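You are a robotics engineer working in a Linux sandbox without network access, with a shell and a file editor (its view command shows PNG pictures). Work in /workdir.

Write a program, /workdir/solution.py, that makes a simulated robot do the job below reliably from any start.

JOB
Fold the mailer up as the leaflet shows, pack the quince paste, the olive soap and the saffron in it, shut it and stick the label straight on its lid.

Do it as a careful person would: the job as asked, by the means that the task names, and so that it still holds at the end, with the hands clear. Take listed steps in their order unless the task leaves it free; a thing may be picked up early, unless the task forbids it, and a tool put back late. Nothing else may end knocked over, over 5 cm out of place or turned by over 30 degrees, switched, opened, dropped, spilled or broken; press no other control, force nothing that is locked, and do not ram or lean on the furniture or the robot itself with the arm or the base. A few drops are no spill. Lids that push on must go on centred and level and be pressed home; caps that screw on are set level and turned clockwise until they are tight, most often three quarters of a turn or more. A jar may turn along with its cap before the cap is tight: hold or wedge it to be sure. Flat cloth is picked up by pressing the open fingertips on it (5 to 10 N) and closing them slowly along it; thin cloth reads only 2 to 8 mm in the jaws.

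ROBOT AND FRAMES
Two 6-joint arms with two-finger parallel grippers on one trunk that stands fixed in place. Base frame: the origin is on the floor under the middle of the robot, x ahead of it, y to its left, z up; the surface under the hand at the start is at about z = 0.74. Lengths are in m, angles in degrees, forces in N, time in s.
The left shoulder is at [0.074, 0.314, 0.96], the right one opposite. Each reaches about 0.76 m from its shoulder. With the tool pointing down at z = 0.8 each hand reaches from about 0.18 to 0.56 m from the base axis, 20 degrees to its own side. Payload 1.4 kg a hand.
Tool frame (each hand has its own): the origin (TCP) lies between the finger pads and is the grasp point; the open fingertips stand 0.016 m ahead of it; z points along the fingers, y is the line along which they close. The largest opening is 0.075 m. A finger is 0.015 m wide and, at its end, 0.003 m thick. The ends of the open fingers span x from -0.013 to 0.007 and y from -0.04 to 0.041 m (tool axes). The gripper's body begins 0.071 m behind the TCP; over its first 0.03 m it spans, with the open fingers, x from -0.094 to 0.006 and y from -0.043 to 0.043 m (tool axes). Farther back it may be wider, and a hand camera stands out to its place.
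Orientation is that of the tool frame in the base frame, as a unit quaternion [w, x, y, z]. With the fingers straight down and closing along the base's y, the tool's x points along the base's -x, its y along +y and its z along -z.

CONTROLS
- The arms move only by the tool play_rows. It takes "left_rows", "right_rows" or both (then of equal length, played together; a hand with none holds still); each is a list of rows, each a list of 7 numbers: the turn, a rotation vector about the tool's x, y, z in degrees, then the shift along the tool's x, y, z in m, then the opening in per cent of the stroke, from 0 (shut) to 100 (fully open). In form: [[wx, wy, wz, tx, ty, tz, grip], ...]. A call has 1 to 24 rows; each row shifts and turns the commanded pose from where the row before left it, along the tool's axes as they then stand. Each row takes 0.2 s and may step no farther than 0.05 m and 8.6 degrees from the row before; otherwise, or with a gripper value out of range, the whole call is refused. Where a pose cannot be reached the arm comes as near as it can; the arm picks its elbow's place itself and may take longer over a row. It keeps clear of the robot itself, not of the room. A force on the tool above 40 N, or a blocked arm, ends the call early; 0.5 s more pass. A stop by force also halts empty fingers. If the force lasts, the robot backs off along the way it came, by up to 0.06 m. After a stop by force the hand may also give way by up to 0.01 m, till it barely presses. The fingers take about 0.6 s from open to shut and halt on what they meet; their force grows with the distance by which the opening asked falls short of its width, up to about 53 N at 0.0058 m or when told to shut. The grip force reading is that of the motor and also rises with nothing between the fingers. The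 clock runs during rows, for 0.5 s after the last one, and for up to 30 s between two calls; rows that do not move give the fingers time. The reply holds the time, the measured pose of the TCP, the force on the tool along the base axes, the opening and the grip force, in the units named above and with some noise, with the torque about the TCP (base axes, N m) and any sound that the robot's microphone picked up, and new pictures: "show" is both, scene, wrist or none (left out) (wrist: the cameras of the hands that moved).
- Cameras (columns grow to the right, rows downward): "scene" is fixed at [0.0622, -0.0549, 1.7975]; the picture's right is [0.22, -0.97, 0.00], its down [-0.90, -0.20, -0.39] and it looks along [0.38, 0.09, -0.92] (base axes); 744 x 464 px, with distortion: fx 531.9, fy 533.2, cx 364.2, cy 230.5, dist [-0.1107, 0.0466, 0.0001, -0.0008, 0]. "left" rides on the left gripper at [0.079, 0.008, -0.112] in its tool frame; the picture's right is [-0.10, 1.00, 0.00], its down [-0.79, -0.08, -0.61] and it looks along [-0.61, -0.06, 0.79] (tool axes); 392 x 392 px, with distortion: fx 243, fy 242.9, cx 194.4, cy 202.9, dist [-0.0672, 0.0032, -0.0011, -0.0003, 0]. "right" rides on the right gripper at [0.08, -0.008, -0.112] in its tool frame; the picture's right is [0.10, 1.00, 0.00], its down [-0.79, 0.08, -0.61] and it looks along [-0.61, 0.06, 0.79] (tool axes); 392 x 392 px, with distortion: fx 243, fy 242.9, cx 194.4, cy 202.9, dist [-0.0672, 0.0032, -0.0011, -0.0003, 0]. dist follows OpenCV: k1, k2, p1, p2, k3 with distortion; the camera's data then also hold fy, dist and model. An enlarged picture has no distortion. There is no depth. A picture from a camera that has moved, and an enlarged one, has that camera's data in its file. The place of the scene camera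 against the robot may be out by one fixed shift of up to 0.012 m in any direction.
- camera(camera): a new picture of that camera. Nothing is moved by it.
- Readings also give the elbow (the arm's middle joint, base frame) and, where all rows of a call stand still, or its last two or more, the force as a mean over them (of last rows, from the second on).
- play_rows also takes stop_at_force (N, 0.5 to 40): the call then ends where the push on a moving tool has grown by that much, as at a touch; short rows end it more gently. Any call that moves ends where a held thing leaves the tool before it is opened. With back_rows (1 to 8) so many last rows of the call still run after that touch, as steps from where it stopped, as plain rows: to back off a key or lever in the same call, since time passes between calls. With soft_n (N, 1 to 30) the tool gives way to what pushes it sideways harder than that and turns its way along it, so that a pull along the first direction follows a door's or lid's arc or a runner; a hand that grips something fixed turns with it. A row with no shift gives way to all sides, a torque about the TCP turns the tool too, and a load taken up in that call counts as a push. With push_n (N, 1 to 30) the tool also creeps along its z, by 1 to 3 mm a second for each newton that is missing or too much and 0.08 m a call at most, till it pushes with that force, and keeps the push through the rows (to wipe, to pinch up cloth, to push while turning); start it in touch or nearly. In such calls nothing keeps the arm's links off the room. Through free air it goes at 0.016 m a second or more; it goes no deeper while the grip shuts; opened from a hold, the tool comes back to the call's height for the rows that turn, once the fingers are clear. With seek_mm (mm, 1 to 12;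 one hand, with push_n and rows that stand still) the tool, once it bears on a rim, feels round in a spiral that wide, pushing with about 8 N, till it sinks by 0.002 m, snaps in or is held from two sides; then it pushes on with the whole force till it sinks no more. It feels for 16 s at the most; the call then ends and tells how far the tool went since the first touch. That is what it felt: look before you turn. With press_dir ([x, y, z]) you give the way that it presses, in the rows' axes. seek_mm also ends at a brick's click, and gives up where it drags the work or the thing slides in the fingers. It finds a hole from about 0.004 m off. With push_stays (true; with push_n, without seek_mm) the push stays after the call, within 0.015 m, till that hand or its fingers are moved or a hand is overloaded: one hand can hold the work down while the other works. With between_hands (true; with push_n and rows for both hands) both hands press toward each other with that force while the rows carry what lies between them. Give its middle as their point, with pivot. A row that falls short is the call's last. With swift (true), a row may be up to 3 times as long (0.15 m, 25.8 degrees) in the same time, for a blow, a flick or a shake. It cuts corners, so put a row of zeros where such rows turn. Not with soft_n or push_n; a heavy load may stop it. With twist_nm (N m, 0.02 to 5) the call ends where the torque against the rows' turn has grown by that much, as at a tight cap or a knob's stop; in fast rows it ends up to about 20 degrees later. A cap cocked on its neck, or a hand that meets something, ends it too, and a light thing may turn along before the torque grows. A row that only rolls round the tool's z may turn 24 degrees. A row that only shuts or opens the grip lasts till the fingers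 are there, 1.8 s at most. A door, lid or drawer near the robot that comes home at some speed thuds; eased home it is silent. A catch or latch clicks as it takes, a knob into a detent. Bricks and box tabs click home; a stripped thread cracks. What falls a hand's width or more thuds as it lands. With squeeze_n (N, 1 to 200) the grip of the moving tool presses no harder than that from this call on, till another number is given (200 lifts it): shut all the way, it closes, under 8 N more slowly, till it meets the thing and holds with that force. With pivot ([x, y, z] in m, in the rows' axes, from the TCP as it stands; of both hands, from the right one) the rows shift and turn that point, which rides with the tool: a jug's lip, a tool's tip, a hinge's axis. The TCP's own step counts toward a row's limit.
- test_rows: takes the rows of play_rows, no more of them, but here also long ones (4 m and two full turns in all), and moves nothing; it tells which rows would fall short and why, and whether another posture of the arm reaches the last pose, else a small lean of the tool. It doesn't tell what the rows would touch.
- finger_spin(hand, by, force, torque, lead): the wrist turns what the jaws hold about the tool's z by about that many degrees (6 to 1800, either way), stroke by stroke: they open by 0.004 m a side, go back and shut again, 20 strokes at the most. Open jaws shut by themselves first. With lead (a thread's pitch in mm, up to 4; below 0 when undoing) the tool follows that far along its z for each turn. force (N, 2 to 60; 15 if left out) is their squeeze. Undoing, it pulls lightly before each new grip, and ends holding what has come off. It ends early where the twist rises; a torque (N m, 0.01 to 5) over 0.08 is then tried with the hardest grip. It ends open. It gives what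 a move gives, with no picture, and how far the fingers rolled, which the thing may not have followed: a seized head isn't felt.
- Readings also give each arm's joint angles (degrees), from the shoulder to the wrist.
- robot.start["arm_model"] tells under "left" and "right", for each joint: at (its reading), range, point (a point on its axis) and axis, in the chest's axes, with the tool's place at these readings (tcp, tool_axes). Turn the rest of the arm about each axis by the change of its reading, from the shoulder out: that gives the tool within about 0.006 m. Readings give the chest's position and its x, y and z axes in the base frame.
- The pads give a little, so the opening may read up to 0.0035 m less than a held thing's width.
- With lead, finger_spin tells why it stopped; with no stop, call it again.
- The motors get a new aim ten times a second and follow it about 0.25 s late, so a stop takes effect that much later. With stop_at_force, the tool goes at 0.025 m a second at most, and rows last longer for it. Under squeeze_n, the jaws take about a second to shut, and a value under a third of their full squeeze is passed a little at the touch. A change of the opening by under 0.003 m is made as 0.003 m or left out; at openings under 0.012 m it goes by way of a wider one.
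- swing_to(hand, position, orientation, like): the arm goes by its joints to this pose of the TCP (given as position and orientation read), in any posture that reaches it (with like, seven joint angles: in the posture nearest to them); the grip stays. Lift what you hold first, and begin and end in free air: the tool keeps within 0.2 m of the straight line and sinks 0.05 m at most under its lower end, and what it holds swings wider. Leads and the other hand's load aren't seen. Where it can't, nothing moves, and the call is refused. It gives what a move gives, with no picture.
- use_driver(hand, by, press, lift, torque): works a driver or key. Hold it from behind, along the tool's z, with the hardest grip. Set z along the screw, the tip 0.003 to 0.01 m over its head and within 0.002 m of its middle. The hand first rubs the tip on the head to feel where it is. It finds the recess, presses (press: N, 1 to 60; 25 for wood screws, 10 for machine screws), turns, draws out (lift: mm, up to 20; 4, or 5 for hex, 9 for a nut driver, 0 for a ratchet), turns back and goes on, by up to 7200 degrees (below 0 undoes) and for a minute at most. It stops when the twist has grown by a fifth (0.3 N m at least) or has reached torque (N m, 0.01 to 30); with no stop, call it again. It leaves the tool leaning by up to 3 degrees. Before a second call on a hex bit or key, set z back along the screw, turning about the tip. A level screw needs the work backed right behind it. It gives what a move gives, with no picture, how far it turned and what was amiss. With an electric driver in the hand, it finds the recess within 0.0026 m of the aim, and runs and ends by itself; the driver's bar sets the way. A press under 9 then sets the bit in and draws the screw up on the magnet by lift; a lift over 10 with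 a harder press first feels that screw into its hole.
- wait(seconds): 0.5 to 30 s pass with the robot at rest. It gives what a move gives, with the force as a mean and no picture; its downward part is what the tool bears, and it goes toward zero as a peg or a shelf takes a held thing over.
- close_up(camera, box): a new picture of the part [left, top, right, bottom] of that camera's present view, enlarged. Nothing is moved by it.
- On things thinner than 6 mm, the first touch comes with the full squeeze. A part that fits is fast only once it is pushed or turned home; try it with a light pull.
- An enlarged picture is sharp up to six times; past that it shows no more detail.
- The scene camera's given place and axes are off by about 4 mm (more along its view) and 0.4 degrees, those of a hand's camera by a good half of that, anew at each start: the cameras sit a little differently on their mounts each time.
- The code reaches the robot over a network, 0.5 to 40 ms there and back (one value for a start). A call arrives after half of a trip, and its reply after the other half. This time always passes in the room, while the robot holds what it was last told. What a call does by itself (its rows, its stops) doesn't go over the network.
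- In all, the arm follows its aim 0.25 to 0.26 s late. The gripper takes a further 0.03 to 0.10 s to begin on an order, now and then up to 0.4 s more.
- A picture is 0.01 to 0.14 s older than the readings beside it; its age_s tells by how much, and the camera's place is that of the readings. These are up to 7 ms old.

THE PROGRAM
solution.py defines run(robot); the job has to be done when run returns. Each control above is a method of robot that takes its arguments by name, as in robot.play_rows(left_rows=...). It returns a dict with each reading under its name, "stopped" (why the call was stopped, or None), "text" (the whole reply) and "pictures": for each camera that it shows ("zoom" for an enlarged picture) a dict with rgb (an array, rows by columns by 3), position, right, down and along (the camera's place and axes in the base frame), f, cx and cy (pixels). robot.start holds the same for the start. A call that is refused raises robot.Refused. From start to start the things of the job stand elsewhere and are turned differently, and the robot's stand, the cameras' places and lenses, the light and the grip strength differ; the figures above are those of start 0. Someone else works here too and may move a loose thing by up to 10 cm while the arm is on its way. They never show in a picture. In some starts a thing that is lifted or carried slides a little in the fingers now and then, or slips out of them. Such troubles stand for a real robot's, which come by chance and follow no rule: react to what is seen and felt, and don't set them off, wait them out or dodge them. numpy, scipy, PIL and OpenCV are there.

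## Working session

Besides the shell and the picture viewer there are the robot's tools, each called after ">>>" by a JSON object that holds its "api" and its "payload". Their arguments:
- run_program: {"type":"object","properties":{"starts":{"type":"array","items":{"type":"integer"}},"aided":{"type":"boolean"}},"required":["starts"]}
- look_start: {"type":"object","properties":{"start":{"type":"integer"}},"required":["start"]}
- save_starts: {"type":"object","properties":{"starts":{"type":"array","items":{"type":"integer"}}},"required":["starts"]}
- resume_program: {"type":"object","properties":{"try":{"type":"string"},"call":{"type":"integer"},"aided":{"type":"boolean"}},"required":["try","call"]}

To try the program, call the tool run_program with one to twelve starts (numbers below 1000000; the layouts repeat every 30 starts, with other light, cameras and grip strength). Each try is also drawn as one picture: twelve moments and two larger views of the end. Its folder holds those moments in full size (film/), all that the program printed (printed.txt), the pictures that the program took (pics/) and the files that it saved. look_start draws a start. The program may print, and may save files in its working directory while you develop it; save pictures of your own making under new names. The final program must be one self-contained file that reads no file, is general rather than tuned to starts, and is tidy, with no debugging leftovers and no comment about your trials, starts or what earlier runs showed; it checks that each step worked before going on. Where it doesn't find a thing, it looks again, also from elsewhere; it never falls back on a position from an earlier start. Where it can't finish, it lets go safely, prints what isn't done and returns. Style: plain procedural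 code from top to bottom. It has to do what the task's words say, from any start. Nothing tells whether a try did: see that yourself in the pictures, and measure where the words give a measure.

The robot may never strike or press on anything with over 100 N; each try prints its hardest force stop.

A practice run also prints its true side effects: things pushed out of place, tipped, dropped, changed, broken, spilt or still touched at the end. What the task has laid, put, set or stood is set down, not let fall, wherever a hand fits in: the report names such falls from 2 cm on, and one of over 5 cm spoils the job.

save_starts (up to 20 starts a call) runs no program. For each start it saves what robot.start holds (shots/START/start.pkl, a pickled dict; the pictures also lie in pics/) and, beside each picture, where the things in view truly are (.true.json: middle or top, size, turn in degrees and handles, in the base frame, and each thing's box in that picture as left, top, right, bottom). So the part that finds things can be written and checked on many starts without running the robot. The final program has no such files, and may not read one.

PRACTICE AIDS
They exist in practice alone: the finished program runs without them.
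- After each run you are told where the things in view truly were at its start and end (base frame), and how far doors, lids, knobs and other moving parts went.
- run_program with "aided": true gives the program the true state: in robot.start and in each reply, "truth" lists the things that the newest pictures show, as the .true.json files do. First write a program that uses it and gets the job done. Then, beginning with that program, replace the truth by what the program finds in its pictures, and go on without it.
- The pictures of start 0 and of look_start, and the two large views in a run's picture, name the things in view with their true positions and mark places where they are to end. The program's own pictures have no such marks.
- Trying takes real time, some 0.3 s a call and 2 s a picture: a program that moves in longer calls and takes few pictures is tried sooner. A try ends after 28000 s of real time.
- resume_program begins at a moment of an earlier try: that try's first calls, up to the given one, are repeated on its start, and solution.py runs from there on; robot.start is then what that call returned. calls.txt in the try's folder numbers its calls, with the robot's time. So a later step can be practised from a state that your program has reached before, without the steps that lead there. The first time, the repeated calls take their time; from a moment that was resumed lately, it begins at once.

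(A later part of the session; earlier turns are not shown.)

>>> {"api": "run_program", "payload": {"starts": [25,15,6,19,2,10,3,7], "aided": true}}

```text
start 25: the program ran to its end; ended at 87 s after 102 calls; force stops 0; side effects: none; picture: runs/086_start25/film.png
truly, at the start (base frame, m): mailer middle [0.35, 0.046, 0.741], turned -58.0 degrees; quince paste middle [0.22, 0.32, 0.749], turned -96.0 degrees; mailer inside top [0.353, 0.049, 0.743], turned -58.0 degrees; olive soap middle [0.446, 0.321, 0.749], turned 20.0 degrees; saffron middle [0.386, -0.241, 0.748], turned 13.0 degrees; label middle [0.53, -0.228, 0.815], turned -73.0 degrees; mailer left back ear middle [0.362, 0.188, 0.741], turned to 0.0 degrees (shut 90.0, open 0.0); mailer right front ear middle [0.338, -0.095, 0.741], turned to -0.0 degrees (shut 90.0, open 0.0); mailer left outer wall middle [0.283, 0.154, 0.741], turned to -0.0 degrees (shut 90.0, open 0.0); mailer left wall top middle [0.265, 0.184, 0.741], turned to 0.0 degrees (shut 90.0, open 0.0); mailer left lid wing middle [0.44, 0.227, 0.741], turned to 0.0 degrees (shut 90.0, open 0.0); mailer left inner wall middle [0.246, 0.214, 0.741], turned to 0.0 degrees (shut 90.0, open 0.0); mailer right outer wall middle [0.416, -0.061, 0.741], turned to -0.0 degrees (shut 90.0, open 0.0); mailer front wall middle [0.277, 0.001, 0.741], turned to 0.0 degrees (shut 90.0, open 0.0); mailer right wall top middle [0.435, -0.091, 0.741], turned to 0.0 degrees (shut 90.0, open 0.0); mailer back wall middle [0.424, 0.092, 0.741], turned to -0.0 degrees (shut 90.0, open 0.0)
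truly, at the end (base frame, m): mailer middle [0.35, 0.046, 0.741], turned -58.0 degrees; quince paste middle [0.22, 0.32, 0.749], turned -96.0 degrees; mailer inside top [0.353, 0.049, 0.743], turned -58.0 degrees; olive soap middle [0.381, 0.493, 0.749], turned 31.0 degrees; saffron middle [0.386, -0.241, 0.748], turned 13.0 degrees; label middle [0.53, -0.228, 0.815], turned -73.0 degrees; mailer left inner wall middle [0.246, 0.214, 0.741], turned to 0.0 degrees (shut 90.0, open 0.0); mailer left wall top middle [0.265, 0.184, 0.741], turned to 0.0 degrees (shut 90.0, open 0.0); mailer left back ear middle [0.362, 0.188, 0.741], turned to 0.0 degrees (shut 90.0, open 0.0); mailer left lid wing middle [0.44, 0.227, 0.741], turned to 0.0 degrees (shut 90.0, open 0.0); mailer left outer wall middle [0.283, 0.154, 0.741], turned to -0.0 degrees (shut 90.0, open 0.0)
truly, parts that move: mailer left back ear turns from 90 (shut) to 0 (open) degrees: 0 at the start, 0 to 0 on the way, 0 at the end; mailer right front ear turns from 90 (shut) to 0 (open) degrees: -0 at the start, -0 to -0 on the way, -0 at the end; mailer left outer wall turns from 90 (shut) to 0 (open) degrees: -0 at the start, -0 to -0 on the way, -0 at the end; mailer left wall top turns from 90 (shut) to 0 (open) degrees: 0 at the start, 0 to 0 on the way, 0 at the end; mailer left lid wing turns from 90 (shut) to 0 (open) degrees: 0 at the start, 0 to 0 on the way, 0 at the end; mailer left inner wall turns from 90 (shut) to 0 (open) degrees: 0 at the start, 0 to 0 on the way, 0 at the end; mailer right outer wall turns from 90 (shut) to 0 (open) degrees: -0 at the start, -0 to -0 on the way, -0 at the end; mailer front wall turns from 90 (shut) to 0 (open) degrees: 0 at the start, 0 to 0 on the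 way, 0 at the end

start 15: the program ran to its end; ended at 927 s after 904 calls; force stops 0; side effects: none; picture: runs/086_start15/film.png
truly, at the start (base frame, m): mailer middle [0.408, -0.028, 0.741], turned -9.0 degrees; quince paste middle [0.325, 0.422, 0.749], turned 145.0 degrees; mailer inside top [0.409, -0.024, 0.743], turned -9.0 degrees; olive soap middle [0.264, 0.285, 0.749], turned -21.0 degrees; saffron middle [0.272, -0.2, 0.748], turned -16.0 degrees; label middle [0.398, -0.232, 0.815], turned -119.0 degrees; mailer left lid wing middle [0.331, 0.158, 0.741], turned to 0.0 degrees (shut 90.0, open 0.0); mailer tuck flap middle [0.448, 0.222, 0.741], turned to -0.0 degrees (shut 90.0, open 0.0); mailer lid middle [0.435, 0.141, 0.741], turned to -0.0 degrees (shut 90.0, open 0.0); mailer left back ear middle [0.309, 0.074, 0.741], turned to 0.0 degrees (shut 90.0, open 0.0); mailer back wall middle [0.422, 0.058, 0.741], turned to -0.0 degrees (shut 90.0, open 0.0); mailer left front ear middle [0.282, -0.094, 0.741], turned to -0.0 degrees (shut 90.0, open 0.0); mailer left outer wall middle [0.284, -0.008, 0.741], turned to -0.0 degrees (shut 90.0, open 0.0); mailer left wall top middle [0.248, -0.002, 0.741], turned to 0.0 degrees (shut 90.0, open 0.0); mailer right lid wing middle [0.54, 0.125, 0.741], turned to 0.0 degrees (shut 90.0, open 0.0); mailer left inner wall middle [0.214, 0.003, 0.741], turned to 0.0 degrees (shut 90.0, open 0.0)
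truly, at the end (base frame, m): label middle [0.41, 0.082, 0.806], turned -88.0 degrees; label feeder middle [0.434, -0.251, 0.777], turned -119.0 degrees; mailer left wall top middle [0.407, 0.196, 0.807], turned to 80.4 degrees (shut 90.0, open 0.0); mailer left outer wall middle [0.407, 0.199, 0.774], turned to 89.6 degrees (shut 90.0, open 0.0)
truly, parts that move: mailer left lid wing turns from 90 (shut) to 0 (open) degrees: 0 at the start, -0.6 to 172 on the way, 99.1 at the end; mailer tuck flap turns from 90 (shut) to 0 (open) degrees: -0 at the start, -0 to 115.2 on the way, 88.1 at the end; mailer lid turns from 90 (shut) to 0 (open) degrees: -0 at the start, -29.7 to 91.5 on the way, 91.5 at the end; mailer left back ear turns from 90 (shut) to 0 (open) degrees: 0 at the start, -70.2 to 118.9 on the way, 89.5 at the end; mailer back wall turns from 90 (shut) to 0 (open) degrees: -0 at the start, -0 to 158.7 on the way, 91 at the end; mailer left front ear turns from 90 (shut) to 0 (open) degrees: -0 at the start, -31.3 to 155.9 on the way, 89.5 at the end; mailer left outer wall turns from 90 (shut) to 0 (open) degrees: -0 at the start, -0 to 90.3 on the way, 89.6 at the end; mailer left wall top turns from 90 (shut) to 0 (open) degrees: 0 at the start, 0 to 99.1 on the way, 80.4 at the end

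start 6: the program ran to its end; ended at 451 s after 415 calls; force stops 0; side effects: parcel front is still touched; picture: runs/086_start6/film.png
truly, at the start (base frame, m): mailer middle [0.375, 0.099, 0.741], turned -94.0 degrees; quince paste middle [0.376, 0.475, 0.749], turned 48.0 degrees; mailer inside top [0.379, 0.099, 0.743], turned -94.0 degrees; olive soap middle [0.537, 0.481, 0.749], turned 96.0 degrees; saffron middle [0.35, -0.19, 0.748], turned 175.0 degrees; label middle [0.565, -0.252, 0.815], turned -50.0 degrees; mailer right front ear middle [0.282, -0.008, 0.741], turned to -0.0 degrees (shut 90.0, open 0.0); mailer left inner wall middle [0.389, 0.296, 0.741], turned to 0.0 degrees (shut 90.0, open 0.0); mailer left wall top middle [0.387, 0.26, 0.741], turned to 0.0 degrees (shut 90.0, open 0.0); mailer right wall top middle [0.363, -0.062, 0.741], turned to 0.0 degrees (shut 90.0, open 0.0); mailer right outer wall middle [0.366, -0.027, 0.741], turned to -0.0 degrees (shut 90.0, open 0.0); mailer right inner wall middle [0.36, -0.098, 0.741], turned to 0.0 degrees (shut 90.0, open 0.0); mailer left outer wall middle [0.384, 0.225, 0.741], turned to -0.0 degrees (shut 90.0, open 0.0); mailer left front ear middle [0.298, 0.219, 0.741], turned to -0.0 degrees (shut 90.0, open 0.0); mailer front wall middle [0.289, 0.105, 0.741], turned to 0.0 degrees (shut 90.0, open 0.0); mailer left back ear middle [0.468, 0.206, 0.741], turned to 0.0 degrees (shut 90.0, open 0.0)
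truly, at the end (base frame, m): mailer middle [0.425, 0.159, 0.742], turned -98.0 degrees; quince paste middle [0.389, 0.497, 0.749], turned 30.0 degrees; mailer inside top [0.429, 0.159, 0.743], turned -98.0 degrees; olive soap middle [0.537, 0.481, 0.749], turned 96.0 degrees; saffron middle [0.35, -0.19, 0.748], turned 175.0 degrees; label middle [0.565, -0.252, 0.815], turned -50.0 degrees; mailer left front ear middle [0.384, 0.28, 0.773], turned to -12.0 degrees (shut 90.0, open 0.0); mailer front wall middle [0.372, 0.167, 0.774], turned to 90.7 degrees (shut 90.0, open 0.0); mailer left outer wall middle [0.444, 0.284, 0.742], turned to 0.5 degrees (shut 90.0, open 0.0); mailer left wall top middle [0.449, 0.319, 0.742], turned to 1.2 degrees (shut 90.0, open 0.0); mailer back wall middle [0.479, 0.151, 0.774], turned to 89.7 degrees (shut 90.0, open 0.0); mailer left back ear middle [0.51, 0.256, 0.773], turned to -38.3 degrees (shut 90.0, open 0.0); mailer left lid wing middle [0.508, 0.254, 0.857], turned to 0.0 degrees (shut 90.0, open 0.0); mailer left inner wall middle [0.454, 0.354, 0.744], turned to 1.2 degrees (shut 90.0, open 0.0); mailer lid middle [0.492, 0.149, 0.857], turned to -14.1 degrees (shut 90.0, open 0.0); mailer right front ear middle [0.383, 0.074, 0.772], turned to 89.2 degrees (shut 90.0, open 0.0)
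truly, parts that move: mailer right front ear turns from 90 (shut) to 0 (open) degrees: -0 at the start, -29.2 to 158.2 on the way, 89.2 at the end; mailer left inner wall turns from 90 (shut) to 0 (open) degrees: 0 at the start, 0 to 1.2 on the way, 1.2 at the end; mailer left wall top turns from 90 (shut) to 0 (open) degrees: 0 at the start, 0 to 3.1 on the way, 1.2 at the end; mailer right wall top turns from 90 (shut) to 0 (open) degrees: 0 at the start, 0 to 77 on the way, 39.6 at the end; mailer right outer wall turns from 90 (shut) to 0 (open) degrees: -0 at the start, -0 to 90.4 on the way, 51.6 at the end; mailer right inner wall turns from 90 (shut) to 0 (open) degrees: 0 at the start, 0 to 115.9 on the way, 69.1 at the end; mailer left outer wall turns from 90 (shut) to 0 (open) degrees: -0 at the start, -0 to 9.6 on the way, 0.5 at the end; mailer left front ear turns from 90 (shut) to 0 (open) degrees: -0 at the start, -29.2 to 0.1 on the way, -12 at the end

start 19: the program ran to its end; ended at 562 s after 513 calls; force stops 0; side effects: parcel front is still touched; picture: runs/086_start19/film.png
truly, at the start (base frame, m): mailer middle [0.445, 0.057, 0.741], turned -102.0 degrees; quince paste middle [0.455, 0.404, 0.749], turned -130.0 degrees; mailer inside top [0.449, 0.057, 0.743], turned -102.0 degrees; olive soap middle [0.69, 0.205, 0.749], turned -26.0 degrees; saffron middle [0.705, -0.121, 0.748], turned 51.0 degrees; label middle [0.513, -0.293, 0.815], turned -74.0 degrees; mailer right inner wall middle [0.404, -0.135, 0.741], turned to 0.0 degrees (shut 90.0, open 0.0); mailer right front ear middle [0.338, -0.036, 0.741], turned to -0.0 degrees (shut 90.0, open 0.0); mailer right wall top middle [0.411, -0.101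, 0.741], turned to 0.0 degrees (shut 90.0, open 0.0); mailer right outer wall middle [0.419, -0.066, 0.741], turned to -0.0 degrees (shut 90.0, open 0.0); mailer left front ear middle [0.386, 0.187, 0.741], turned to -0.0 degrees (shut 90.0, open 0.0); mailer front wall middle [0.361, 0.076, 0.741], turned to 0.0 degrees (shut 90.0, open 0.0); mailer right back ear middle [0.504, -0.072, 0.741], turned to 0.0 degrees (shut 90.0, open 0.0); mailer left outer wall middle [0.472, 0.181, 0.741], turned to -0.0 degrees (shut 90.0, open 0.0); mailer left wall top middle [0.479, 0.216, 0.741], turned to 0.0 degrees (shut 90.0, open 0.0); mailer left inner wall middle [0.487, 0.25, 0.741], turned to 0.0 degrees (shut 90.0, open 0.0)
truly, at the end (base frame, m): mailer middle [0.421, 0.153, 0.742], turned -98.0 degrees; quince paste middle [0.483, 0.491, 0.749], turned -96.0 degrees; mailer inside top [0.425, 0.153, 0.743], turned -98.0 degrees; olive soap middle [0.383, 0.493, 0.749], turned 31.0 degrees; saffron middle [0.381, -0.209, 0.748], turned 75.0 degrees; label middle [0.513, -0.293, 0.815], turned -74.0 degrees; mailer left front ear middle [0.378, 0.273, 0.773], turned to -12.6 degrees (shut 90.0, open 0.0); mailer front wall middle [0.368, 0.161, 0.774], turned to 91.3 degrees (shut 90.0, open 0.0); mailer left outer wall middle [0.438, 0.278, 0.742], turned to 0.6 degrees (shut 90.0, open 0.0); mailer left wall top middle [0.443, 0.314, 0.742], turned to 1.2 degrees (shut 90.0, open 0.0); mailer back wall middle [0.474, 0.146, 0.774], turned to 90.4 degrees (shut 90.0, open 0.0); mailer left back ear middle [0.503, 0.252, 0.773], turned to -36.9 degrees (shut 90.0, open 0.0); mailer left lid wing middle [0.499, 0.249, 0.858], turned to 0.1 degrees (shut 90.0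, open 0.0); mailer left inner wall middle [0.448, 0.348, 0.744], turned to 1.3 degrees (shut 90.0, open 0.0); mailer lid middle [0.485, 0.144, 0.858], turned to -12.6 degrees (shut 90.0, open 0.0); mailer right front ear middle [0.379, 0.067, 0.772], turned to 87.5 degrees (shut 90.0, open 0.0)
truly, parts that move: mailer right inner wall turns from 90 (shut) to 0 (open) degrees: 0 at the start, 0 to 113 on the way, 68.4 at the end; mailer right front ear turns from 90 (shut) to 0 (open) degrees: -0 at the start, -29.3 to 153.9 on the way, 87.5 at the end; mailer right wall top turns from 90 (shut) to 0 (open) degrees: 0 at the start, 0 to 79.3 on the way, 41 at the end; mailer right outer wall turns from 90 (shut) to 0 (open) degrees: -0 at the start, -0 to 90.4 on the way, 51.6 at the end; mailer left front ear turns from 90 (shut) to 0 (open) degrees: -0 at the start, -29.3 to -0 on the way, -12.6 at the end; mailer front wall turns from 90 (shut) to 0 (open) degrees: 0 at the start, 0 to 147.6 on the way, 91.3 at the end; mailer right back ear turns from 90 (shut) to 0 (open) degrees: 0 at the start, -69.8 to 161.6 on the way, 89.4 at the end; mailer left outer wall turns from 90 (shut) to 0 (open) degrees: -0 at the start, -0.2 to 9.7 on the way, 0.6 at the end

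start 2: the program ran to its end; ended at 511 s after 478 calls; force stops 0; side effects: parcel front is still touched; picture: runs/086_start2/film.png
truly, at the start (base frame, m): mailer middle [0.399, 0.12, 0.741], turned -80.0 degrees; quince paste middle [0.583, 0.336, 0.749], turned 77.0 degrees; mailer inside top [0.403, 0.12, 0.743], turned -80.0 degrees; olive soap middle [0.395, 0.443, 0.749], turned 170.0 degrees; saffron middle [0.289, -0.078, 0.748], turned 166.0 degrees; label middle [0.568, -0.28, 0.815], turned -63.0 degrees; mailer left front ear middle [0.295, 0.216, 0.741], turned to -0.0 degrees (shut 90.0, open 0.0); mailer left outer wall middle [0.376, 0.244, 0.741], turned to -0.0 degrees (shut 90.0, open 0.0); mailer left wall top middle [0.37, 0.279, 0.741], turned to 0.0 degrees (shut 90.0, open 0.0); mailer left inner wall middle [0.364, 0.313, 0.741], turned to 0.0 degrees (shut 90.0, open 0.0); mailer front wall middle [0.314, 0.104, 0.741], turned to 0.0 degrees (shut 90.0, open 0.0); mailer left back ear middle [0.462, 0.247, 0.741], turned to 0.0 degrees (shut 90.0, open 0.0); mailer right front ear middle [0.336, -0.008, 0.741], turned to -0.0 degrees (shut 90.0, open 0.0); mailer back wall middle [0.484, 0.135, 0.741], turned to -0.0 degrees (shut 90.0, open 0.0); mailer right wall top middle [0.428, -0.04, 0.741], turned to 0.0 degrees (shut 90.0, open 0.0); mailer right inner wall middle [0.435, -0.074, 0.741], turned to 0.0 degrees (shut 90.0, open 0.0)
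truly, at the end (base frame, m): mailer middle [0.427, 0.159, 0.742], turned -97.0 degrees; quince paste middle [0.487, 0.499, 0.749], turned 83.0 degrees; mailer inside top [0.431, 0.158, 0.743], turned -97.0 degrees; olive soap middle [0.389, 0.499, 0.749], turned -150.0 degrees; saffron middle [0.388, -0.206, 0.748], turned 104.0 degrees; label middle [0.568, -0.28, 0.815], turned -63.0 degrees; mailer left front ear middle [0.384, 0.279, 0.773], turned to -11.8 degrees (shut 90.0, open 0.0); mailer front wall middle [0.375, 0.166, 0.774], turned to 91.3 degrees (shut 90.0, open 0.0); mailer left outer wall middle [0.444, 0.284, 0.742], turned to 0.7 degrees (shut 90.0, open 0.0); mailer left wall top middle [0.448, 0.319, 0.742], turned to 1.2 degrees (shut 90.0, open 0.0); mailer back wall middle [0.481, 0.152, 0.774], turned to 90.6 degrees (shut 90.0, open 0.0); mailer left back ear middle [0.509, 0.258, 0.773], turned to -35.8 degrees (shut 90.0, open 0.0); mailer left lid wing middle [0.505, 0.256, 0.858], turned to 0.0 degrees (shut 90.0, open 0.0); mailer left inner wall middle [0.453, 0.354, 0.744], turned to 1.3 degrees (shut 90.0, open 0.0); mailer lid middle [0.491, 0.151, 0.858], turned to -12.2 degrees (shut 90.0, open 0.0); mailer right front ear middle [0.386, 0.073, 0.772], turned to 87.5 degrees (shut 90.0, open 0.0)
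truly, parts that move: mailer left front ear turns from 90 (shut) to 0 (open) degrees: -0 at the start, -27.9 to 0.1 on the way, -11.8 at the end; mailer left outer wall turns from 90 (shut) to 0 (open) degrees: -0 at the start, -0 to 9.6 on the way, 0.7 at the end; mailer left wall top turns from 90 (shut) to 0 (open) degrees: 0 at the start, 0 to 3 on the way, 1.2 at the end; mailer left inner wall turns from 90 (shut) to 0 (open) degrees: 0 at the start, 0 to 1.3 on the way, 1.3 at the end; mailer front wall turns from 90 (shut) to 0 (open) degrees: 0 at the start, 0 to 147.2 on the way, 91.3 at the end; mailer left back ear turns from 90 (shut) to 0 (open) degrees: 0 at the start, -69.2 to 0 on the way, -35.8 at the end; mailer right front ear turns from 90 (shut) to 0 (open) degrees: -0 at the start, -27.9 to 152.9 on the way, 87.5 at the end; mailer back wall turns from 90 (shut) to 0 (open) degrees: -0 at the start, -0.2 to 158.5 on the way, 90.6 at the end

start 10: the program ran to its end; ended at 812 s after 745 calls; force stops 0; side effects: none; picture: runs/086_start10/film.png
truly, at the start (base frame, m): mailer middle [0.517, 0.128, 0.741], turned 13.0 degrees; quince paste middle [0.433, 0.536, 0.749], turned 103.0 degrees; mailer inside top [0.516, 0.132, 0.743], turned 13.0 degrees; olive soap middle [0.586, 0.528, 0.749], turned -175.0 degrees; saffron middle [0.407, -0.254, 0.748], turned -112.0 degrees; label middle [0.505, -0.18, 0.815], turned -90.0 degrees; mailer left inner wall middle [0.325, 0.085, 0.741], turned to 0.0 degrees (shut 90.0, open 0.0); mailer left wall top middle [0.359, 0.092, 0.741], turned to 0.0 degrees (shut 90.0, open 0.0); mailer left lid wing middle [0.376, 0.272, 0.741], turned to 0.0 degrees (shut 90.0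, open 0.0); mailer left front ear middle [0.425, 0.02, 0.741], turned to -0.0 degrees (shut 90.0, open 0.0); mailer left back ear middle [0.387, 0.186, 0.741], turned to 0.0 degrees (shut 90.0, open 0.0); mailer left outer wall middle [0.394, 0.1, 0.741], turned to -0.0 degrees (shut 90.0, open 0.0); mailer lid middle [0.479, 0.295, 0.741], turned to -0.0 degrees (shut 90.0, open 0.0); mailer tuck flap middle [0.462, 0.374, 0.741], turned to -0.0 degrees (shut 90.0, open 0.0); mailer back wall middle [0.498, 0.212, 0.741], turned to -0.0 degrees (shut 90.0, open 0.0); mailer front wall middle [0.536, 0.044, 0.741], turned to 0.0 degrees (shut 90.0, open 0.0)
truly, at the end (base frame, m): label middle [0.395, 0.079, 0.806], turned -91.0 degrees; mailer left wall top middle [0.395, 0.192, 0.807], turned to 80.7 degrees (shut 90.0, open 0.0); mailer left outer wall middle [0.395, 0.195, 0.774], turned to 89.6 degrees (shut 90.0, open 0.0); mailer left inner wall middle [0.395, 0.188, 0.776], turned to 98.6 degrees (shut 90.0, open 0.0)
truly, parts that move: mailer left inner wall turns from 90 (shut) to 0 (open) degrees: 0 at the start, 0 to 111.1 on the way, 98.6 at the end; mailer left wall top turns from 90 (shut) to 0 (open) degrees: 0 at the start, 0 to 98.9 on the way, 80.7 at the end; mailer left lid wing turns from 90 (shut) to 0 (open) degrees: 0 at the start, -5.1 to 172 on the way, 99.4 at the end; mailer left front ear turns from 90 (shut) to 0 (open) degrees: -0 at the start, -69.7 to 155.6 on the way, 89.5 at the end; mailer left back ear turns from 90 (shut) to 0 (open) degrees: 0 at the start, -69.7 to 160.4 on the way, 89.5 at the end; mailer left outer wall turns from 90 (shut) to 0 (open) degrees: -0 at the start, -0 to 90.4 on the way, 89.6 at the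 end; mailer lid turns from 90 (shut) to 0 (open) degrees: -0 at the start, -30 to 91.5 on the way, 91.5 at the end; mailer tuck flap turns from 90 (shut) to 0 (open) degrees: -0 at the start, -0 to 115.1 on the way, 88.1 at the end

start 3: the program ran to its end; ended at 537 s after 500 calls; force stops 0; side effects: parcel front is still touched; picture: runs/086_start3/film.png
truly, at the start (base frame, m): mailer middle [0.426, 0.11, 0.741], turned -88.0 degrees; quince paste middle [0.649, 0.284, 0.749], turned 179.0 degrees; mailer inside top [0.43, 0.11, 0.743], turned -88.0 degrees; olive soap middle [0.444, 0.503, 0.749], turned 53.0 degrees; saffron middle [0.397, -0.258, 0.748], turned 33.0 degrees; label middle [0.534, -0.229, 0.815], turned -91.0 degrees; mailer left front ear middle [0.337, 0.22, 0.741], turned to -0.0 degrees (shut 90.0, open 0.0); mailer right front ear middle [0.345, -0.007, 0.741], turned to -0.0 degrees (shut 90.0, open 0.0); mailer left outer wall middle [0.421, 0.236, 0.741], turned to -0.0 degrees (shut 90.0, open 0.0); mailer left wall top middle [0.42, 0.272, 0.741], turned to 0.0 degrees (shut 90.0, open 0.0); mailer front wall middle [0.34, 0.106, 0.741], turned to -0.0 degrees (shut 90.0, open 0.0); mailer left inner wall middle [0.418, 0.307, 0.741], turned to 0.0 degrees (shut 90.0, open 0.0); mailer right wall top middle [0.432, -0.052, 0.741], turned to 0.0 degrees (shut 90.0, open 0.0); mailer right outer wall middle [0.431, -0.016, 0.741], turned to -0.0 degrees (shut 90.0, open 0.0); mailer right inner wall middle [0.434, -0.087, 0.741], turned to 0.0 degrees (shut 90.0, open 0.0); mailer left back ear middle [0.507, 0.227, 0.741], turned to 0.0 degrees (shut 90.0, open 0.0)
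truly, at the end (base frame, m): mailer middle [0.427, 0.094, 0.741], turned -87.0 degrees; quince paste middle [0.53, 0.479, 0.749], turned -128.0 degrees; olive soap middle [0.444, 0.503, 0.749], turned 53.0 degrees; saffron middle [0.397, -0.258, 0.748], turned 33.0 degrees; label middle [0.534, -0.229, 0.815], turned -91.0 degrees; mailer front wall middle [0.373, 0.091, 0.774], turned to 91.0 degrees (shut 90.0, open 0.0); mailer right inner wall middle [0.431, 0.008, 0.776], turned to 98.0 degrees (shut 90.0, open 0.0); mailer right wall top middle [0.431, 0.004, 0.807], turned to 81.3 degrees (shut 90.0, open 0.0); mailer right outer wall middle [0.431, 0.001, 0.774], turned to 89.6 degrees (shut 90.0, open 0.0); mailer back wall middle [0.48, 0.097, 0.774], turned to 90.5 degrees (shut 90.0, open 0.0); mailer right lid wing middle [0.497, -0.009, 0.858], turned to -1.2 degrees (shut 90.0, open 0.0); mailer left front ear middle [0.393, 0.183, 0.772], turned to 87.3 degrees (shut 90.0, open 0.0); mailer lid middle [0.492, 0.097, 0.858], turned to -13.3 degrees (shut 90.0, open 0.0); mailer left inner wall middle [0.422, 0.195, 0.806], turned to 65.1 degrees (shut 90.0, open 0.0); mailer left back ear middle [0.452, 0.186, 0.772], turned to 88.4 degrees (shut 90.0, open 0.0); mailer left outer wall middle [0.421, 0.207, 0.767], turned to 51.6 degrees (shut 90.0, open 0.0)
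truly, parts that move: mailer left front ear turns from 90 (shut) to 0 (open) degrees: -0 at the start, -72 to 154.4 on the way, 87.3 at the end; mailer right front ear turns from 90 (shut) to 0 (open) degrees: -0 at the start, -72 to 154.2 on the way, 89.5 at the end; mailer left outer wall turns from 90 (shut) to 0 (open) degrees: -0 at the start, -0.1 to 90.4 on the way, 51.6 at the end; mailer left wall top turns from 90 (shut) to 0 (open) degrees: 0 at the start, 0 to 99 on the way, 51.2 at the end; mailer front wall turns from 90 (shut) to 0 (open) degrees: -0 at the start, -0 to 159.3 on the way, 91 at the end; mailer left inner wall turns from 90 (shut) to 0 (open) degrees: 0 at the start, 0 to 112.7 on the way, 65.1 at the end; mailer right wall top turns from 90 (shut) to 0 (open) degrees: 0 at the start, 0 to 98.9 on the way, 81.3 at the end; mailer right outer wall turns from 90 (shut) to 0 (open) degrees: -0 at the start, -0 to 90.4 on the way, 89.6 at the end

start 7: the program ran to its end; ended at 125 s after 150 calls; force stops 0; side effects: none; picture: runs/086_start7/film.png
truly, at the start (base frame, m): mailer middle [0.353, 0.085, 0.741], turned -142.0 degrees; quince paste middle [0.298, 0.398, 0.749], turned 37.0 degrees; mailer inside top [0.355, 0.082, 0.743], turned -142.0 degrees; olive soap middle [0.278, 0.495, 0.749], turned 162.0 degrees; saffron middle [0.318, -0.183, 0.748], turned 162.0 degrees; label middle [0.498, -0.23, 0.815], turned -95.0 degrees; mailer right wall top middle [0.225, -0.013, 0.741], turned to 0.0 degrees (shut 90.0, open 0.0); mailer right back ear middle [0.314, -0.052, 0.741], turned to 0.0 degrees (shut 90.0, open 0.0); mailer right outer wall middle [0.253, 0.009, 0.741], turned to -0.0 degrees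 (shut 90.0, open 0.0); mailer right inner wall middle [0.197, -0.035, 0.741], turned to 0.0 degrees (shut 90.0, open 0.0); mailer left front ear middle [0.391, 0.222, 0.741], turned to -0.0 degrees (shut 90.0, open 0.0); mailer front wall middle [0.3, 0.154, 0.741], turned to 0.0 degrees (shut 90.0, open 0.0); mailer right lid wing middle [0.373, -0.115, 0.741], turned to 0.0 degrees (shut 90.0, open 0.0); mailer right front ear middle [0.211, 0.083, 0.741], turned to -0.0 degrees (shut 90.0, open 0.0); mailer back wall middle [0.406, 0.017, 0.741], turned to -0.0 degrees (shut 90.0, open 0.0); mailer lid middle [0.457, -0.051, 0.741], turned to -0.0 degrees (shut 90.0, open 0.0)
truly, at the end (base frame, m): mailer middle [0.327, 0.127, 0.742], turned -113.0 degrees; quince paste middle [0.374, 0.496, 0.749], turned 61.0 degrees; mailer inside top [0.331, 0.125, 0.743], turned -113.0 degrees; saffron middle [0.318, -0.183, 0.748], turned 162.0 degrees; label middle [0.498, -0.23, 0.815], turned -95.0 degrees; mailer front wall middle [0.247, 0.16, 0.742], turned to -0.0 degrees (shut 90.0, open 0.0); mailer right back ear middle [0.362, -0.011, 0.742], turned to 0.0 degrees (shut 90.0, open 0.0); mailer back wall middle [0.407, 0.094, 0.742], turned to -0.0 degrees (shut 90.0, open 0.0); mailer left front ear middle [0.292, 0.265, 0.742], turned to 0.0 degrees (shut 90.0, open 0.0); mailer right outer wall middle [0.278, 0.011, 0.742], turned to 0.0 degrees (shut 90.0, open 0.0); mailer right lid wing middle [0.444, -0.037, 0.742], turned to 0.0 degrees (shut 90.0, open 0.0); mailer lid middle [0.485, 0.061, 0.742], turned to 0.0 degrees (shut 90.0, open 0.0); mailer right wall top middle [0.264, -0.022, 0.742], turned to 0.0 degrees (shut 90.0, open 0.0); mailer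 left outer wall middle [0.376, 0.243, 0.742], turned to 0.0 degrees (shut 90.0, open 0.0); mailer left wall top middle [0.39, 0.276, 0.742], turned to -0.0 degrees (shut 90.0, open 0.0); mailer right inner wall middle [0.251, -0.055, 0.742], turned to 0.0 degrees (shut 90.0, open 0.0)
truly, parts that move: mailer right wall top turns from 90 (shut) to 0 (open) degrees: 0 at the start, 0 to 0 on the way, 0 at the end; mailer right back ear turns from 90 (shut) to 0 (open) degrees: 0 at the start, 0 to 0 on the way, 0 at the end; mailer right outer wall turns from 90 (shut) to 0 (open) degrees: -0 at the start, -0 to -0 on the way, 0 at the end; mailer right inner wall turns from 90 (shut) to 0 (open) degrees: 0 at the start, 0 to 0 on the way, 0 at the end; mailer left front ear turns from 90 (shut) to 0 (open) degrees: -0 at the start, -0 to -0 on the way, 0 at the end; mailer front wall turns from 90 (shut) to 0 (open) degrees: 0 at the start, 0 to 0 on the way, -0 at the end; mailer right lid wing turns from 90 (shut) to 0 (open) degrees: 0 at the start, 0 to 0 on the way, 0 at the end; mailer right front ear turns from 90 (shut) to 0 (open) degrees: -0 at the start, -0 to -0 on the way, 0 at the end
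```

```bash
cd /workdir; /tmp/s 086 5 260
```

```text
## runs/086_start10
..find(label) @693-695 743s (518,-182,-89.9) off[-0.8,2.6,0.3]
.take_label() @693-705 759s M(408,100,-91.2) t0 mine[-0.0,0.0,0.0] ba91 fr89 LBE90 LFE90 LI99 LO90 LT81 LW99 li91 RBE90 RFE90 RI98 RO90 RT81 RW92 tu88 label[278.1,108.9,2.0] z[0.886, 0.934] t35
.lay_label(-15) @705-725 784s M(405,100,-91.2) t0 mine[-0.1,3.0,0.0] ba91 fr89 LBE90 LFE90 LI99 LO90 LT81 LW99 li91 RBE90 RFE90 RI98 RO90 RT81 RW92 tu88 label[23.0,1.4,-0.0] z[0.805, 0.808] t3
.press_label() @725-745 812s M(405,100,-91.2) t0 mine[-0.1,3.0,0.0] ba91 fr89 LBE90 LFE90 LI99 LO90 LT81 LW99 li92 RBE90 RFE90 RI98 RO90 RT81 RW92 tu88 label[23.0,2.4,-0.0] z[0.804, 0.808] t3
== end @745 812s real 1492s cpu 21s M(405,100,-91.2) t0 mine[-0.1,3.0,0.0] ba91 fr89 LBE90 LFE90 LI99 LO90 LT81 LW99 li92 RBE90 RFE90 RI98 RO90 RT81 RW92 tu88
## runs/086_start15
..find(label) @852-854 860s (399,-235,-119.4) off[0.1,-0.0,-0.4]
.take_label() @852-864 874s M(412,102,-88.9) t0 mine[0.0,0.0,0.0] ba91 fr89 LBE90 LFE90 LI99 LO90 LT80 LW99 li91 RBE90 RFE90 RI99 RO90 RT81 RW99 tu88 label[334.6,-23.8,-30.0] z[0.892, 0.938] t34
.lay_label(-15) @864-884 899s M(411,101,-88.9) t0 mine[-1.0,1.0,0.0] ba91 fr89 LBE90 LFE90 LI99 LO90 LT80 LW99 li91 RBE90 RFE90 RI99 RO90 RT81 RW99 tu88 label[23.0,-0.4,1.0] z[0.804, 0.808] t3
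.press_label() @884-904 927s M(411,101,-88.9) t0 mine[-1.0,1.0,0.0] ba91 fr89 LBE90 LFE90 LI99 LO90 LT80 LW99 li92 RBE90 RFE90 RI99 RO90 RT81 RW99 tu88 label[23.0,-0.4,1.0] z[0.804, 0.808] t3
== end @904 927s real 1634s cpu 30s M(411,101,-88.9) t0 mine[-1.0,1.0,0.0] ba91 fr89 LBE90 LFE90 LI99 LO90 LT80 LW99 li92 RBE90 RFE90 RI99 RO90 RT81 RW99 tu88
## runs/086_start19
.stand_back_wall_up(right) @456-462 506s M(417,150,-97.9) t0 mine[-0.1,1.0,0.0] ba92 fr87 LBE-37 LFE-12 li-9 RBE91 RFE87 tu15
.roll_side(right) @462-476 523s M(418,153,-97.9) t0 mine[-0.7,-1.4,0.3] ba91 fr91 LBE-37 LFE-13 li-9 RBE89 RFE89 RI66 RO88 RT79 tu15
.latch_side(right) @476-508 TROUBLE the right side's tabs don't click M(418,153,-97.9) t0 mine[-0.7,-1.4,0.3] ba90 fr91 LBE-37 LFE-13 li-13 RBE89 RFE88 RI68 RO52 RT41 tu15
TROUBLE the right side's tabs don't click ['fold_right_side:1481', 'fold_side:1469', 'latch_side:1463']
== end @513 562s real 850s cpu 22s M(418,153,-97.9) t0 mine[-0.7,-1.4,0.3] ba90 fr91 LBE-37 LFE-13 li-13 RBE89 RFE88 RI68 RO52 RT41 tu15
## runs/086_start2
.stand_back_wall_up(right) @421-427 454s M(419,150,-97.4) t0 mine[0.0,-0.0,0.0] ba92 fr87 LBE-36 LFE-12 li-9 RBE92 RFE87 tu14
.roll_side(right) @427-441 472s M(421,151,-96.4) t0 mine[-0.5,-2.9,-0.8] ba91 fr91 LBE-36 LFE-12 li-9 RBE89 RFE89 RI69 RO88 RT77 tu14
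.latch_side(right) @441-473 TROUBLE the right side's tabs don't click M(420,151,-96.4) t0 mine[-0.6,-1.9,-0.8] ba91 fr91 LBE-36 LFE-12 li-12 RBE90 RFE88 RI67 RO52 RT42 tu14
TROUBLE the right side's tabs don't click ['fold_right_side:1481', 'fold_side:1469', 'latch_side:1463']
== end @478 511s real 788s cpu 18s M(420,151,-96.4) t0 mine[-0.6,-1.9,-0.8] ba91 fr91 LBE-36 LFE-12 li-12 RBE90 RFE88 RI67 RO52 RT42 tu14
## runs/086_start25
  ?? 95 ['set_aside:1016', 'wrapper:1778', 'shove:969'] left hand would fall short: row 12..(row 12: the arm would meet the robot's body; short by 0.009 m and 0.0 degrees; another posture of the arm reaches the last pose)
  ?? 97 ['set_aside:1016', 'wrapper:1778', 'shove:969'] left hand would fall short: row 11..(row 11: the arm would meet the robot's body; short by 0.039 m and 0.0 degrees; another posture of the arm reaches the last pose)
.shove(quince paste) @81-97 77s False (218,322,-96.3) in box[-301.3,35.0,-38.0] z0.749 t0
TROUBLE no hand gets at the quince paste ['clear_table:1038']
== end @102 87s real 133s cpu 12s M(347,47,-58.3) t0 mine[-0.0,0.0,-0.0] 
## runs/086_start3
.stand_back_wall_up(left) @443-449 484s M(419,104,-87.4) t3 mine[0.0,0.0,0.0] ba91 fr90 LBE88 LFE87 li-9 RBE90 RFE90 RI98 RO90 RT81 tu15
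.roll_side(left) @449-463 501s M(419,102,-87.4) t0 mine[-1.0,1.6,-0.4] ba91 fr91 LBE90 LFE90 LI45 LO90 LT99 li-9 RBE90 RFE90 RI98 RO90 RT81 tu15
.latch_side(left) @463-495 TROUBLE the left side's tabs don't click M(418,103,-86.4) t0 mine[0.1,2.6,-1.4] ba90 fr91 LBE88 LFE87 LI65 LO52 LT51 li-13 RBE90 RFE90 RI98 RO90 RT81 tu15
TROUBLE the left side's tabs don't click ['fold_left_side:1487', 'fold_side:1469', 'latch_side:1463']
== end @500 537s real 966s cpu 19s M(418,103,-86.4) t0 mine[0.1,2.6,-1.4] ba90 fr91 LBE88 LFE87 LI65 LO52 LT51 li-13 RBE90 RFE90 RI98 RO90 RT81 tu15
## runs/086_start6
.stand_back_wall_up(right) @358-364 396s M(417,150,-98.2) t0 mine[0.0,0.0,0.0] ba92 fr87 LBE-38 LFE-12 li-10 RBE92 RFE89 tu20
.roll_side(right) @364-378 413s M(416,153,-98.2) t0 mine[-0.6,-1.2,-0.0] ba91 fr90 LBE-38 LFE-12 li-10 RBE90 RFE89 RI76 RO88 RT74 tu20
.latch_side(right) @378-410 TROUBLE the right side's tabs don't click M(415,153,-98.2) t0 mine[-0.7,-0.2,-0.0] ba90 fr91 LBE-38 LFE-12 li-14 RBE89 RFE89 RI69 RO52 RT40 tu20
TROUBLE the right side's tabs don't click ['fold_right_side:1481', 'fold_side:1469', 'latch_side:1463']
== end @415 451s real 728s cpu 16s M(415,153,-98.2) t0 mine[-0.7,-0.2,-0.0] ba90 fr91 LBE-38 LFE-12 li-14 RBE89 RFE89 RI69 RO52 RT40 tu20
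## runs/086_start7
  ?? 143 ['wrapper:1778', 'drag:1115', 'go:435'] left hand would fall short: row 1..(row 1: the arm would meet the robot's body; short by 0.015 m and 3.0 degrees; another posture of the arm reaches the last pose)
  !! 145 drag:1115   left hand out of reach, approached as far as the arm can: row 1 (row 1: the arm would meet the robot's body; short by 0.021 m and 3.0 degrees)
.drag((320,120,-94.8)) @133-145 TROUBLE a move fell short M(332,124,-113.5) t0 mine[28.5,40.8,-29.3] 
TROUBLE a move fell short ['lay_out:1127', 'drag:1115', 'go:435', 'drive:417']
== end @150 125s real 202s cpu 13s M(332,124,-113.5) t0 mine[28.5,40.8,-29.3] 
```

```bash
cd /workdir; cut -c1-200 runs/086_start15/log.txt | sed -n '/== 4/,$p'
```

```text
== 4 fold_back_wall @294 271s real 374s cpu 19s
.raise_back() @294-318 304s M(412,95,0.1) t0 mine[1.0,0.0,-0.0] ba41 fr24 tu16
.crease_back() @318-341 332s M(413,89,-1.9) t0 mine[-0.2,6.0,2.0] ba93 fr24 LBE-38 li-13 RBE-38 tu14
== 5 fold_front_wall @346 335s real 467s cpu 20s
.push_front_wall() @346-369 364s M(413,89,-1.9) t0 mine[0.0,0.0,0.0] ba92 fr85 LBE-38 LFE-13 li-13 RBE-38 RFE-13 tu14
== 6 fold_right_side @374 367s real 508s cpu 20s
.pinch(left,0.045,0.35) @374-380 371s M(414,88,-1.9) t0 mine[-1.0,1.0,0.0] ba92 fr84 LBE-38 LFE-13 li-13 RBE-38 RFE-13 tu14
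.carry((420,150,-98.0)) @380-384 378s M(424,146,-97.9) t0 mine[-2.4,-3.9,0.2] ba90 fr86 LBE-38 LFE-13 li-13 RBE-38 RFE-13 tu14
..pinch(left) @397-403 394s M(426,146,-97.9) t0 mine[0.1,-1.0,0.0] ba89 fr85 LBE-38 LFE-13 li-13 RBE-38 RFE-13 tu14
..carry((420,150,-98.0)) @403-405 398s M(420,148,-97.9) t0 mine[-1.7,-3.8,0.1] ba89 fr86 LBE-38 LFE-13 li-13 RBE-38 RFE-13 tu14
.hand_over(left,(420,150,-98.0)) @384-405 398s M(420,148,-97.9) t0 mine[-1.7,-3.8,0.1] ba89 fr86 LBE-38 LFE-13 li-13 RBE-38 RFE-13 tu14
.push_ear(right,back) @409-424 418s M(420,148,-97.9) t0 mine[-1.7,-3.1,0.1] ba80 fr87 LBE-38 LFE-13 li-13 RBE91 RFE-13 tu14
.push_ear(right,front) @428-443 438s M(420,149,-97.9) t0 mine[-1.5,-2.5,0.4] ba80 fr87 LBE-38 LFE-13 li-13 RBE91 RFE89 tu14
.stand_back_wall_up(right) @446-452 446s M(420,149,-97.9) t0 mine[0.0,0.0,0.0] ba92 fr87 LBE-38 LFE-13 li-10 RBE91 RFE89 tu14
.roll_side(right) @452-466 463s M(422,150,-97.9) t0 mine[0.6,-2.9,0.3] ba91 fr91 LBE-38 LFE-14 li-10 RBE90 RFE90 RI47 RO90 RT99 tu14
  !! 474 latch_side:1459  heard: click, click 
.latch_side(right) @466-480 478s M(423,151,-97.9) t0 mine[1.8,-3.7,0.3] ba90 fr91 LBE-38 LFE-14 li-14 RBE90 RFE90 RI99 RO90 RT80 tu14
== 7 fold_left_side @484 479s real 727s cpu 22s
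..pinch(right) @498-504 495s M(423,150,-97.9) t0 mine[-0.4,3.0,0.0] ba90 fr91 LBE-38 LFE-14 li-14 RBE90 RFE90 RI99 RO90 RT80 tu14
..carry((420,110,-86.0)) @504-506 498s M(416,107,-85.9) t4 mine[-1.3,0.9,-0.1] ba90 fr91 LBE-38 LFE-14 li-14 RBE90 RFE90 RI99 RO90 RT80 tu14
.hand_over(right,(420,110,-86.0)) @484-506 498s M(416,107,-85.9) t4 mine[-1.3,0.9,-0.1] ba90 fr91 LBE-38 LFE-14 li-14 RBE90 RFE90 RI99 RO90 RT80 tu14
.push_ear(left,back) @510-525 519s M(423,101,-89.9) t4 mine[-3.2,-0.4,1.4] ba90 fr90 LBE64 LFE-14 li-13 RBE90 RFE90 RI99 RO90 RT80 tu14
.push_ear(left,back) @528-541 536s M(425,99,-89.9) t5 mine[-2.8,-0.9,1.5] ba89 fr91 LBE68 LFE-14 li-13 RBE90 RFE90 RI99 RO90 RT80 tu14
.push_ear(left,front) @544-559 556s M(424,99,-88.9) t5 mine[-2.7,-0.1,0.7] ba89 fr90 LBE68 LFE88 li-13 RBE90 RFE90 RI99 RO90 RT80 tu14
.stand_back_wall_up(left) @562-568 564s M(424,100,-87.9) t5 mine[1.0,-0.0,-1.0] ba91 fr91 LBE68 LFE88 li-10 RBE90 RFE90 RI99 RO90 RT80 tu14
.roll_side(left) @568-582 582s M(424,94,-89.9) t0 mine[-2.1,0.1,0.6] ba91 fr90 LBE90 LFE90 LI51 LO90 LT99 li-10 RBE90 RFE90 RI99 RO90 RT80 tu14
  !! 590 latch_side:1459  heard: click, click 
.latch_side(left) @582-596 595s M(425,94,-89.9) t0 mine[-2.1,-0.9,0.6] ba89 fr90 LBE90 LFE90 LI99 LO90 LT80 li-12 RBE90 RFE90 RI99 RO90 RT80 tu14
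== 8 pack_cartons @600 597s real 1035s cpu 24s
..pinch(right) @614-620 612s M(423,95,-90.9) t0 mine[-0.0,2.0,0.0] ba89 fr90 LBE90 LFE90 LI99 LO90 LT80 li-12 RBE90 RFE90 RI99 RO90 RT80 tu14
..carry((400,100,-92.0)) @620-622 616s M(397,95,-92.9) t0 mine[-2.5,0.5,0.6] ba89 fr90 LBE90 LFE90 LI99 LO90 LT80 li-12 RBE90 RFE90 RI99 RO90 RT80 tu14
.hand_over(right,(400,100,-92.0)) @600-622 616s M(397,95,-92.9) t0 mine[-2.5,0.5,0.6] ba89 fr90 LBE90 LFE90 LI99 LO90 LT80 li-12 RBE90 RFE90 RI99 RO90 RT80 tu14
..find(olive soap) @630-632 623s (383,489,121.2) off[1.8,-0.9,-178.8]
..pick(olive soap,left,0,28) @638-648 638s True (381,492,-58.9) in box[-393.6,-36.7,34.0] z0.857 t0
..stow(olive soap,left,0,28,(-0.032,)) @648-660 655s None (405,127,176.1) in box[-30.3,5.4,-91.0] z0.752 t0
.pack(olive soap,(-0.032,)) @630-660 655s M(398,97,-92.9) t0 mine[0.0,0.0,0.0] ba89 fr90 LBE90 LFE90 LI99 LO90 LT80 li-12 RBE90 RFE90 RI99 RO90 RT80 tu14
..find(quince paste) @660-662 655s (479,485,85.2) off[2.6,-0.7,-178.8]
..pick(quince paste,left,0,28) @668-678 669s True (477,487,-95.9) in box[-393.7,59.5,-3.0] z0.855 t0
..stow(quince paste,left,0,28,(0.026, 0.002)) @678-690 686s None (403,90,176.1) in box[7.7,5.4,-91.0] z0.752 t0
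.pack(quince paste,(0.026, 0.002)) @660-690 686s M(398,98,-92.9) t0 mine[1.0,0.1,0.0] ba89 fr90 LBE90 LFE90 LI99 LO90 LT80 li-12 RBE90 RFE90 RI99 RO90 RT80 tu14
..find(saffron) @690-698 693s (269,-204,170.2) off[-4.1,-1.4,-173.9]
..pick(saffron,right,270,15) @704-714 709s True (273,-201,-15.9) in box[305.1,-109.2,77.0] z0.864 t1
..stow(saffron,right,270,15,(0.052, 0.045)) @714-726 725s None (395,52,-3.9) in box[46.1,-0.6,89.0] z0.751 t0
.pack(saffron,(0.052, 0.045)) @690-726 725s M(398,98,-92.9) t0 mine[0.0,0.0,0.0] ba89 fr90 LBE90 LFE90 LI99 LO90 LT80 li-14 RBE90 RFE90 RI99 RO90 RT80 tu14
== 9 fold_wings @726 725s real 1194s cpu 27s
..pinch(right) @732-738 735s M(396,98,-92.9) t0 mine[-0.1,2.0,0.0] ba89 fr90 LBE90 LFE90 LI99 LO90 LT80 li-14 RBE90 RFE90 RI99 RO90 RT80 tu14
..carry((410,70,-78.0)) @738-740 739s M(406,69,-77.9) t0 mine[0.5,1.1,-0.1] ba89 fr89 LBE90 LFE90 LI99 LO90 LT80 li-14 RBE90 RFE90 RI99 RO90 RT80 tu14
.hand_over(right,(410,70,-78.0)) @726-740 739s M(406,69,-77.9) t0 mine[0.5,1.1,-0.1] ba89 fr89 LBE90 LFE90 LI99 LO90 LT80 li-14 RBE90 RFE90 RI99 RO90 RT80 tu14
.push_wing(left) @740-757 762s M(406,68,-77.9) t0 mine[-0.1,1.2,-0.1] ba90 fr89 LBE90 LFE90 LI99 LO90 LT80 LW99 li-12 RBE90 RFE90 RI99 RO90 RT80 tu8
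..pinch(left) @775-781 779s M(407,68,-78.9) t0 mine[-0.2,-1.0,0.0] ba90 fr89 LBE90 LFE90 LI99 LO90 LT80 LW99 li-12 RBE90 RFE90 RI99 RO90 RT80 tu14
..carry((410,100,-98.0)) @781-783 782s M(407,103,-97.9) t0 mine[-0.1,-1.1,0.3] ba90 fr90 LBE90 LFE90 LI99 LO90 LT80 LW99 li-12 RBE90 RFE90 RI99 RO90 RT80 tu14
.hand_over(left,(410,100,-98.0)) @761-783 782s M(407,103,-97.9) t0 mine[-0.1,-1.1,0.3] ba90 fr90 LBE90 LFE90 LI99 LO90 LT80 LW99 li-12 RBE90 RFE90 RI99 RO90 RT80 tu14
.push_wing(right) @783-800 804s M(407,103,-97.9) t0 mine[-0.5,-1.3,0.4] ba90 fr89 LBE90 LFE90 LI99 LO90 LT80 LW99 li-12 RBE90 RFE90 RI99 RO90 RT80 RW100 tu7
== 10 shut_lid @804 805s real 1386s cpu 28s
.carry((410,100,-90.0)) @804-806 809s M(408,104,-89.9) t0 mine[1.3,-3.1,0.4] ba90 fr90 LBE90 LFE90 LI99 LO90 LT80 LW99 li-12 RBE90 RFE90 RI99 RO90 RT80 RW100 tu7
.bend_tuck() @806-814 820s M(408,103,-89.9) t0 mine[0.3,-3.1,0.4] ba90 fr90 LBE90 LFE90 LI99 LO90 LT80 LW99 li-14 RBE90 RFE90 RI99 RO90 RT80 RW100 tu104
.take_over_tuck() @820-832 836s M(411,101,-88.9) t0 mine[-1.8,-6.0,-0.6] ba90 fr89 LBE90 LFE90 LI99 LO90 LT80 LW99 li-6 RBE90 RFE90 RI99 RO90 RT81 RW99 tu106
.lower_lid() @832-846 856s M(412,102,-88.9) t0 mine[-0.8,-7.1,-0.6] ba91 fr89 LBE90 LFE90 LI99 LO90 LT80 LW99 li91 RBE90 RFE90 RI99 RO90 RT81 RW99 tu88
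== 11 stick_label @852 860s real 1505s cpu 29s
..find(label) @852-854 860s (399,-235,-119.4) off[0.1,-0.0,-0.4]
.take_label() @852-864 874s M(412,102,-88.9) t0 mine[0.0,0.0,0.0] ba91 fr89 LBE90 LFE90 LI99 LO90 LT80 LW99 li91 RBE90 RFE90 RI99 RO90 RT81 RW99 tu88 label[334.6,-23.8,-30.0] z[0.892, 0.938] t34
.lay_label(-15) @864-884 899s M(411,101,-88.9) t0 mine[-1.0,1.0,0.0] ba91 fr89 LBE90 LFE90 LI99 LO90 LT80 LW99 li91 RBE90 RFE90 RI99 RO90 RT81 RW99 tu88 label[23.0,-0.4,1.0] z[0.804, 0.808] t3
.press_label() @884-904 927s M(411,101,-88.9) t0 mine[-1.0,1.0,0.0] ba91 fr89 LBE90 LFE90 LI99 LO90 LT80 LW99 li92 RBE90 RFE90 RI99 RO90 RT81 RW99 tu88 label[23.0,-0.4,1.0] z[0.804, 0.808] t3
== end @904 927s real 1634s cpu 30s M(411,101,-88.9) t0 mine[-1.0,1.0,0.0] ba91 fr89 LBE90 LFE90 LI99 LO90 LT80 LW99 li92 RBE90 RFE90 RI99 RO90 RT81 RW99 tu88
```

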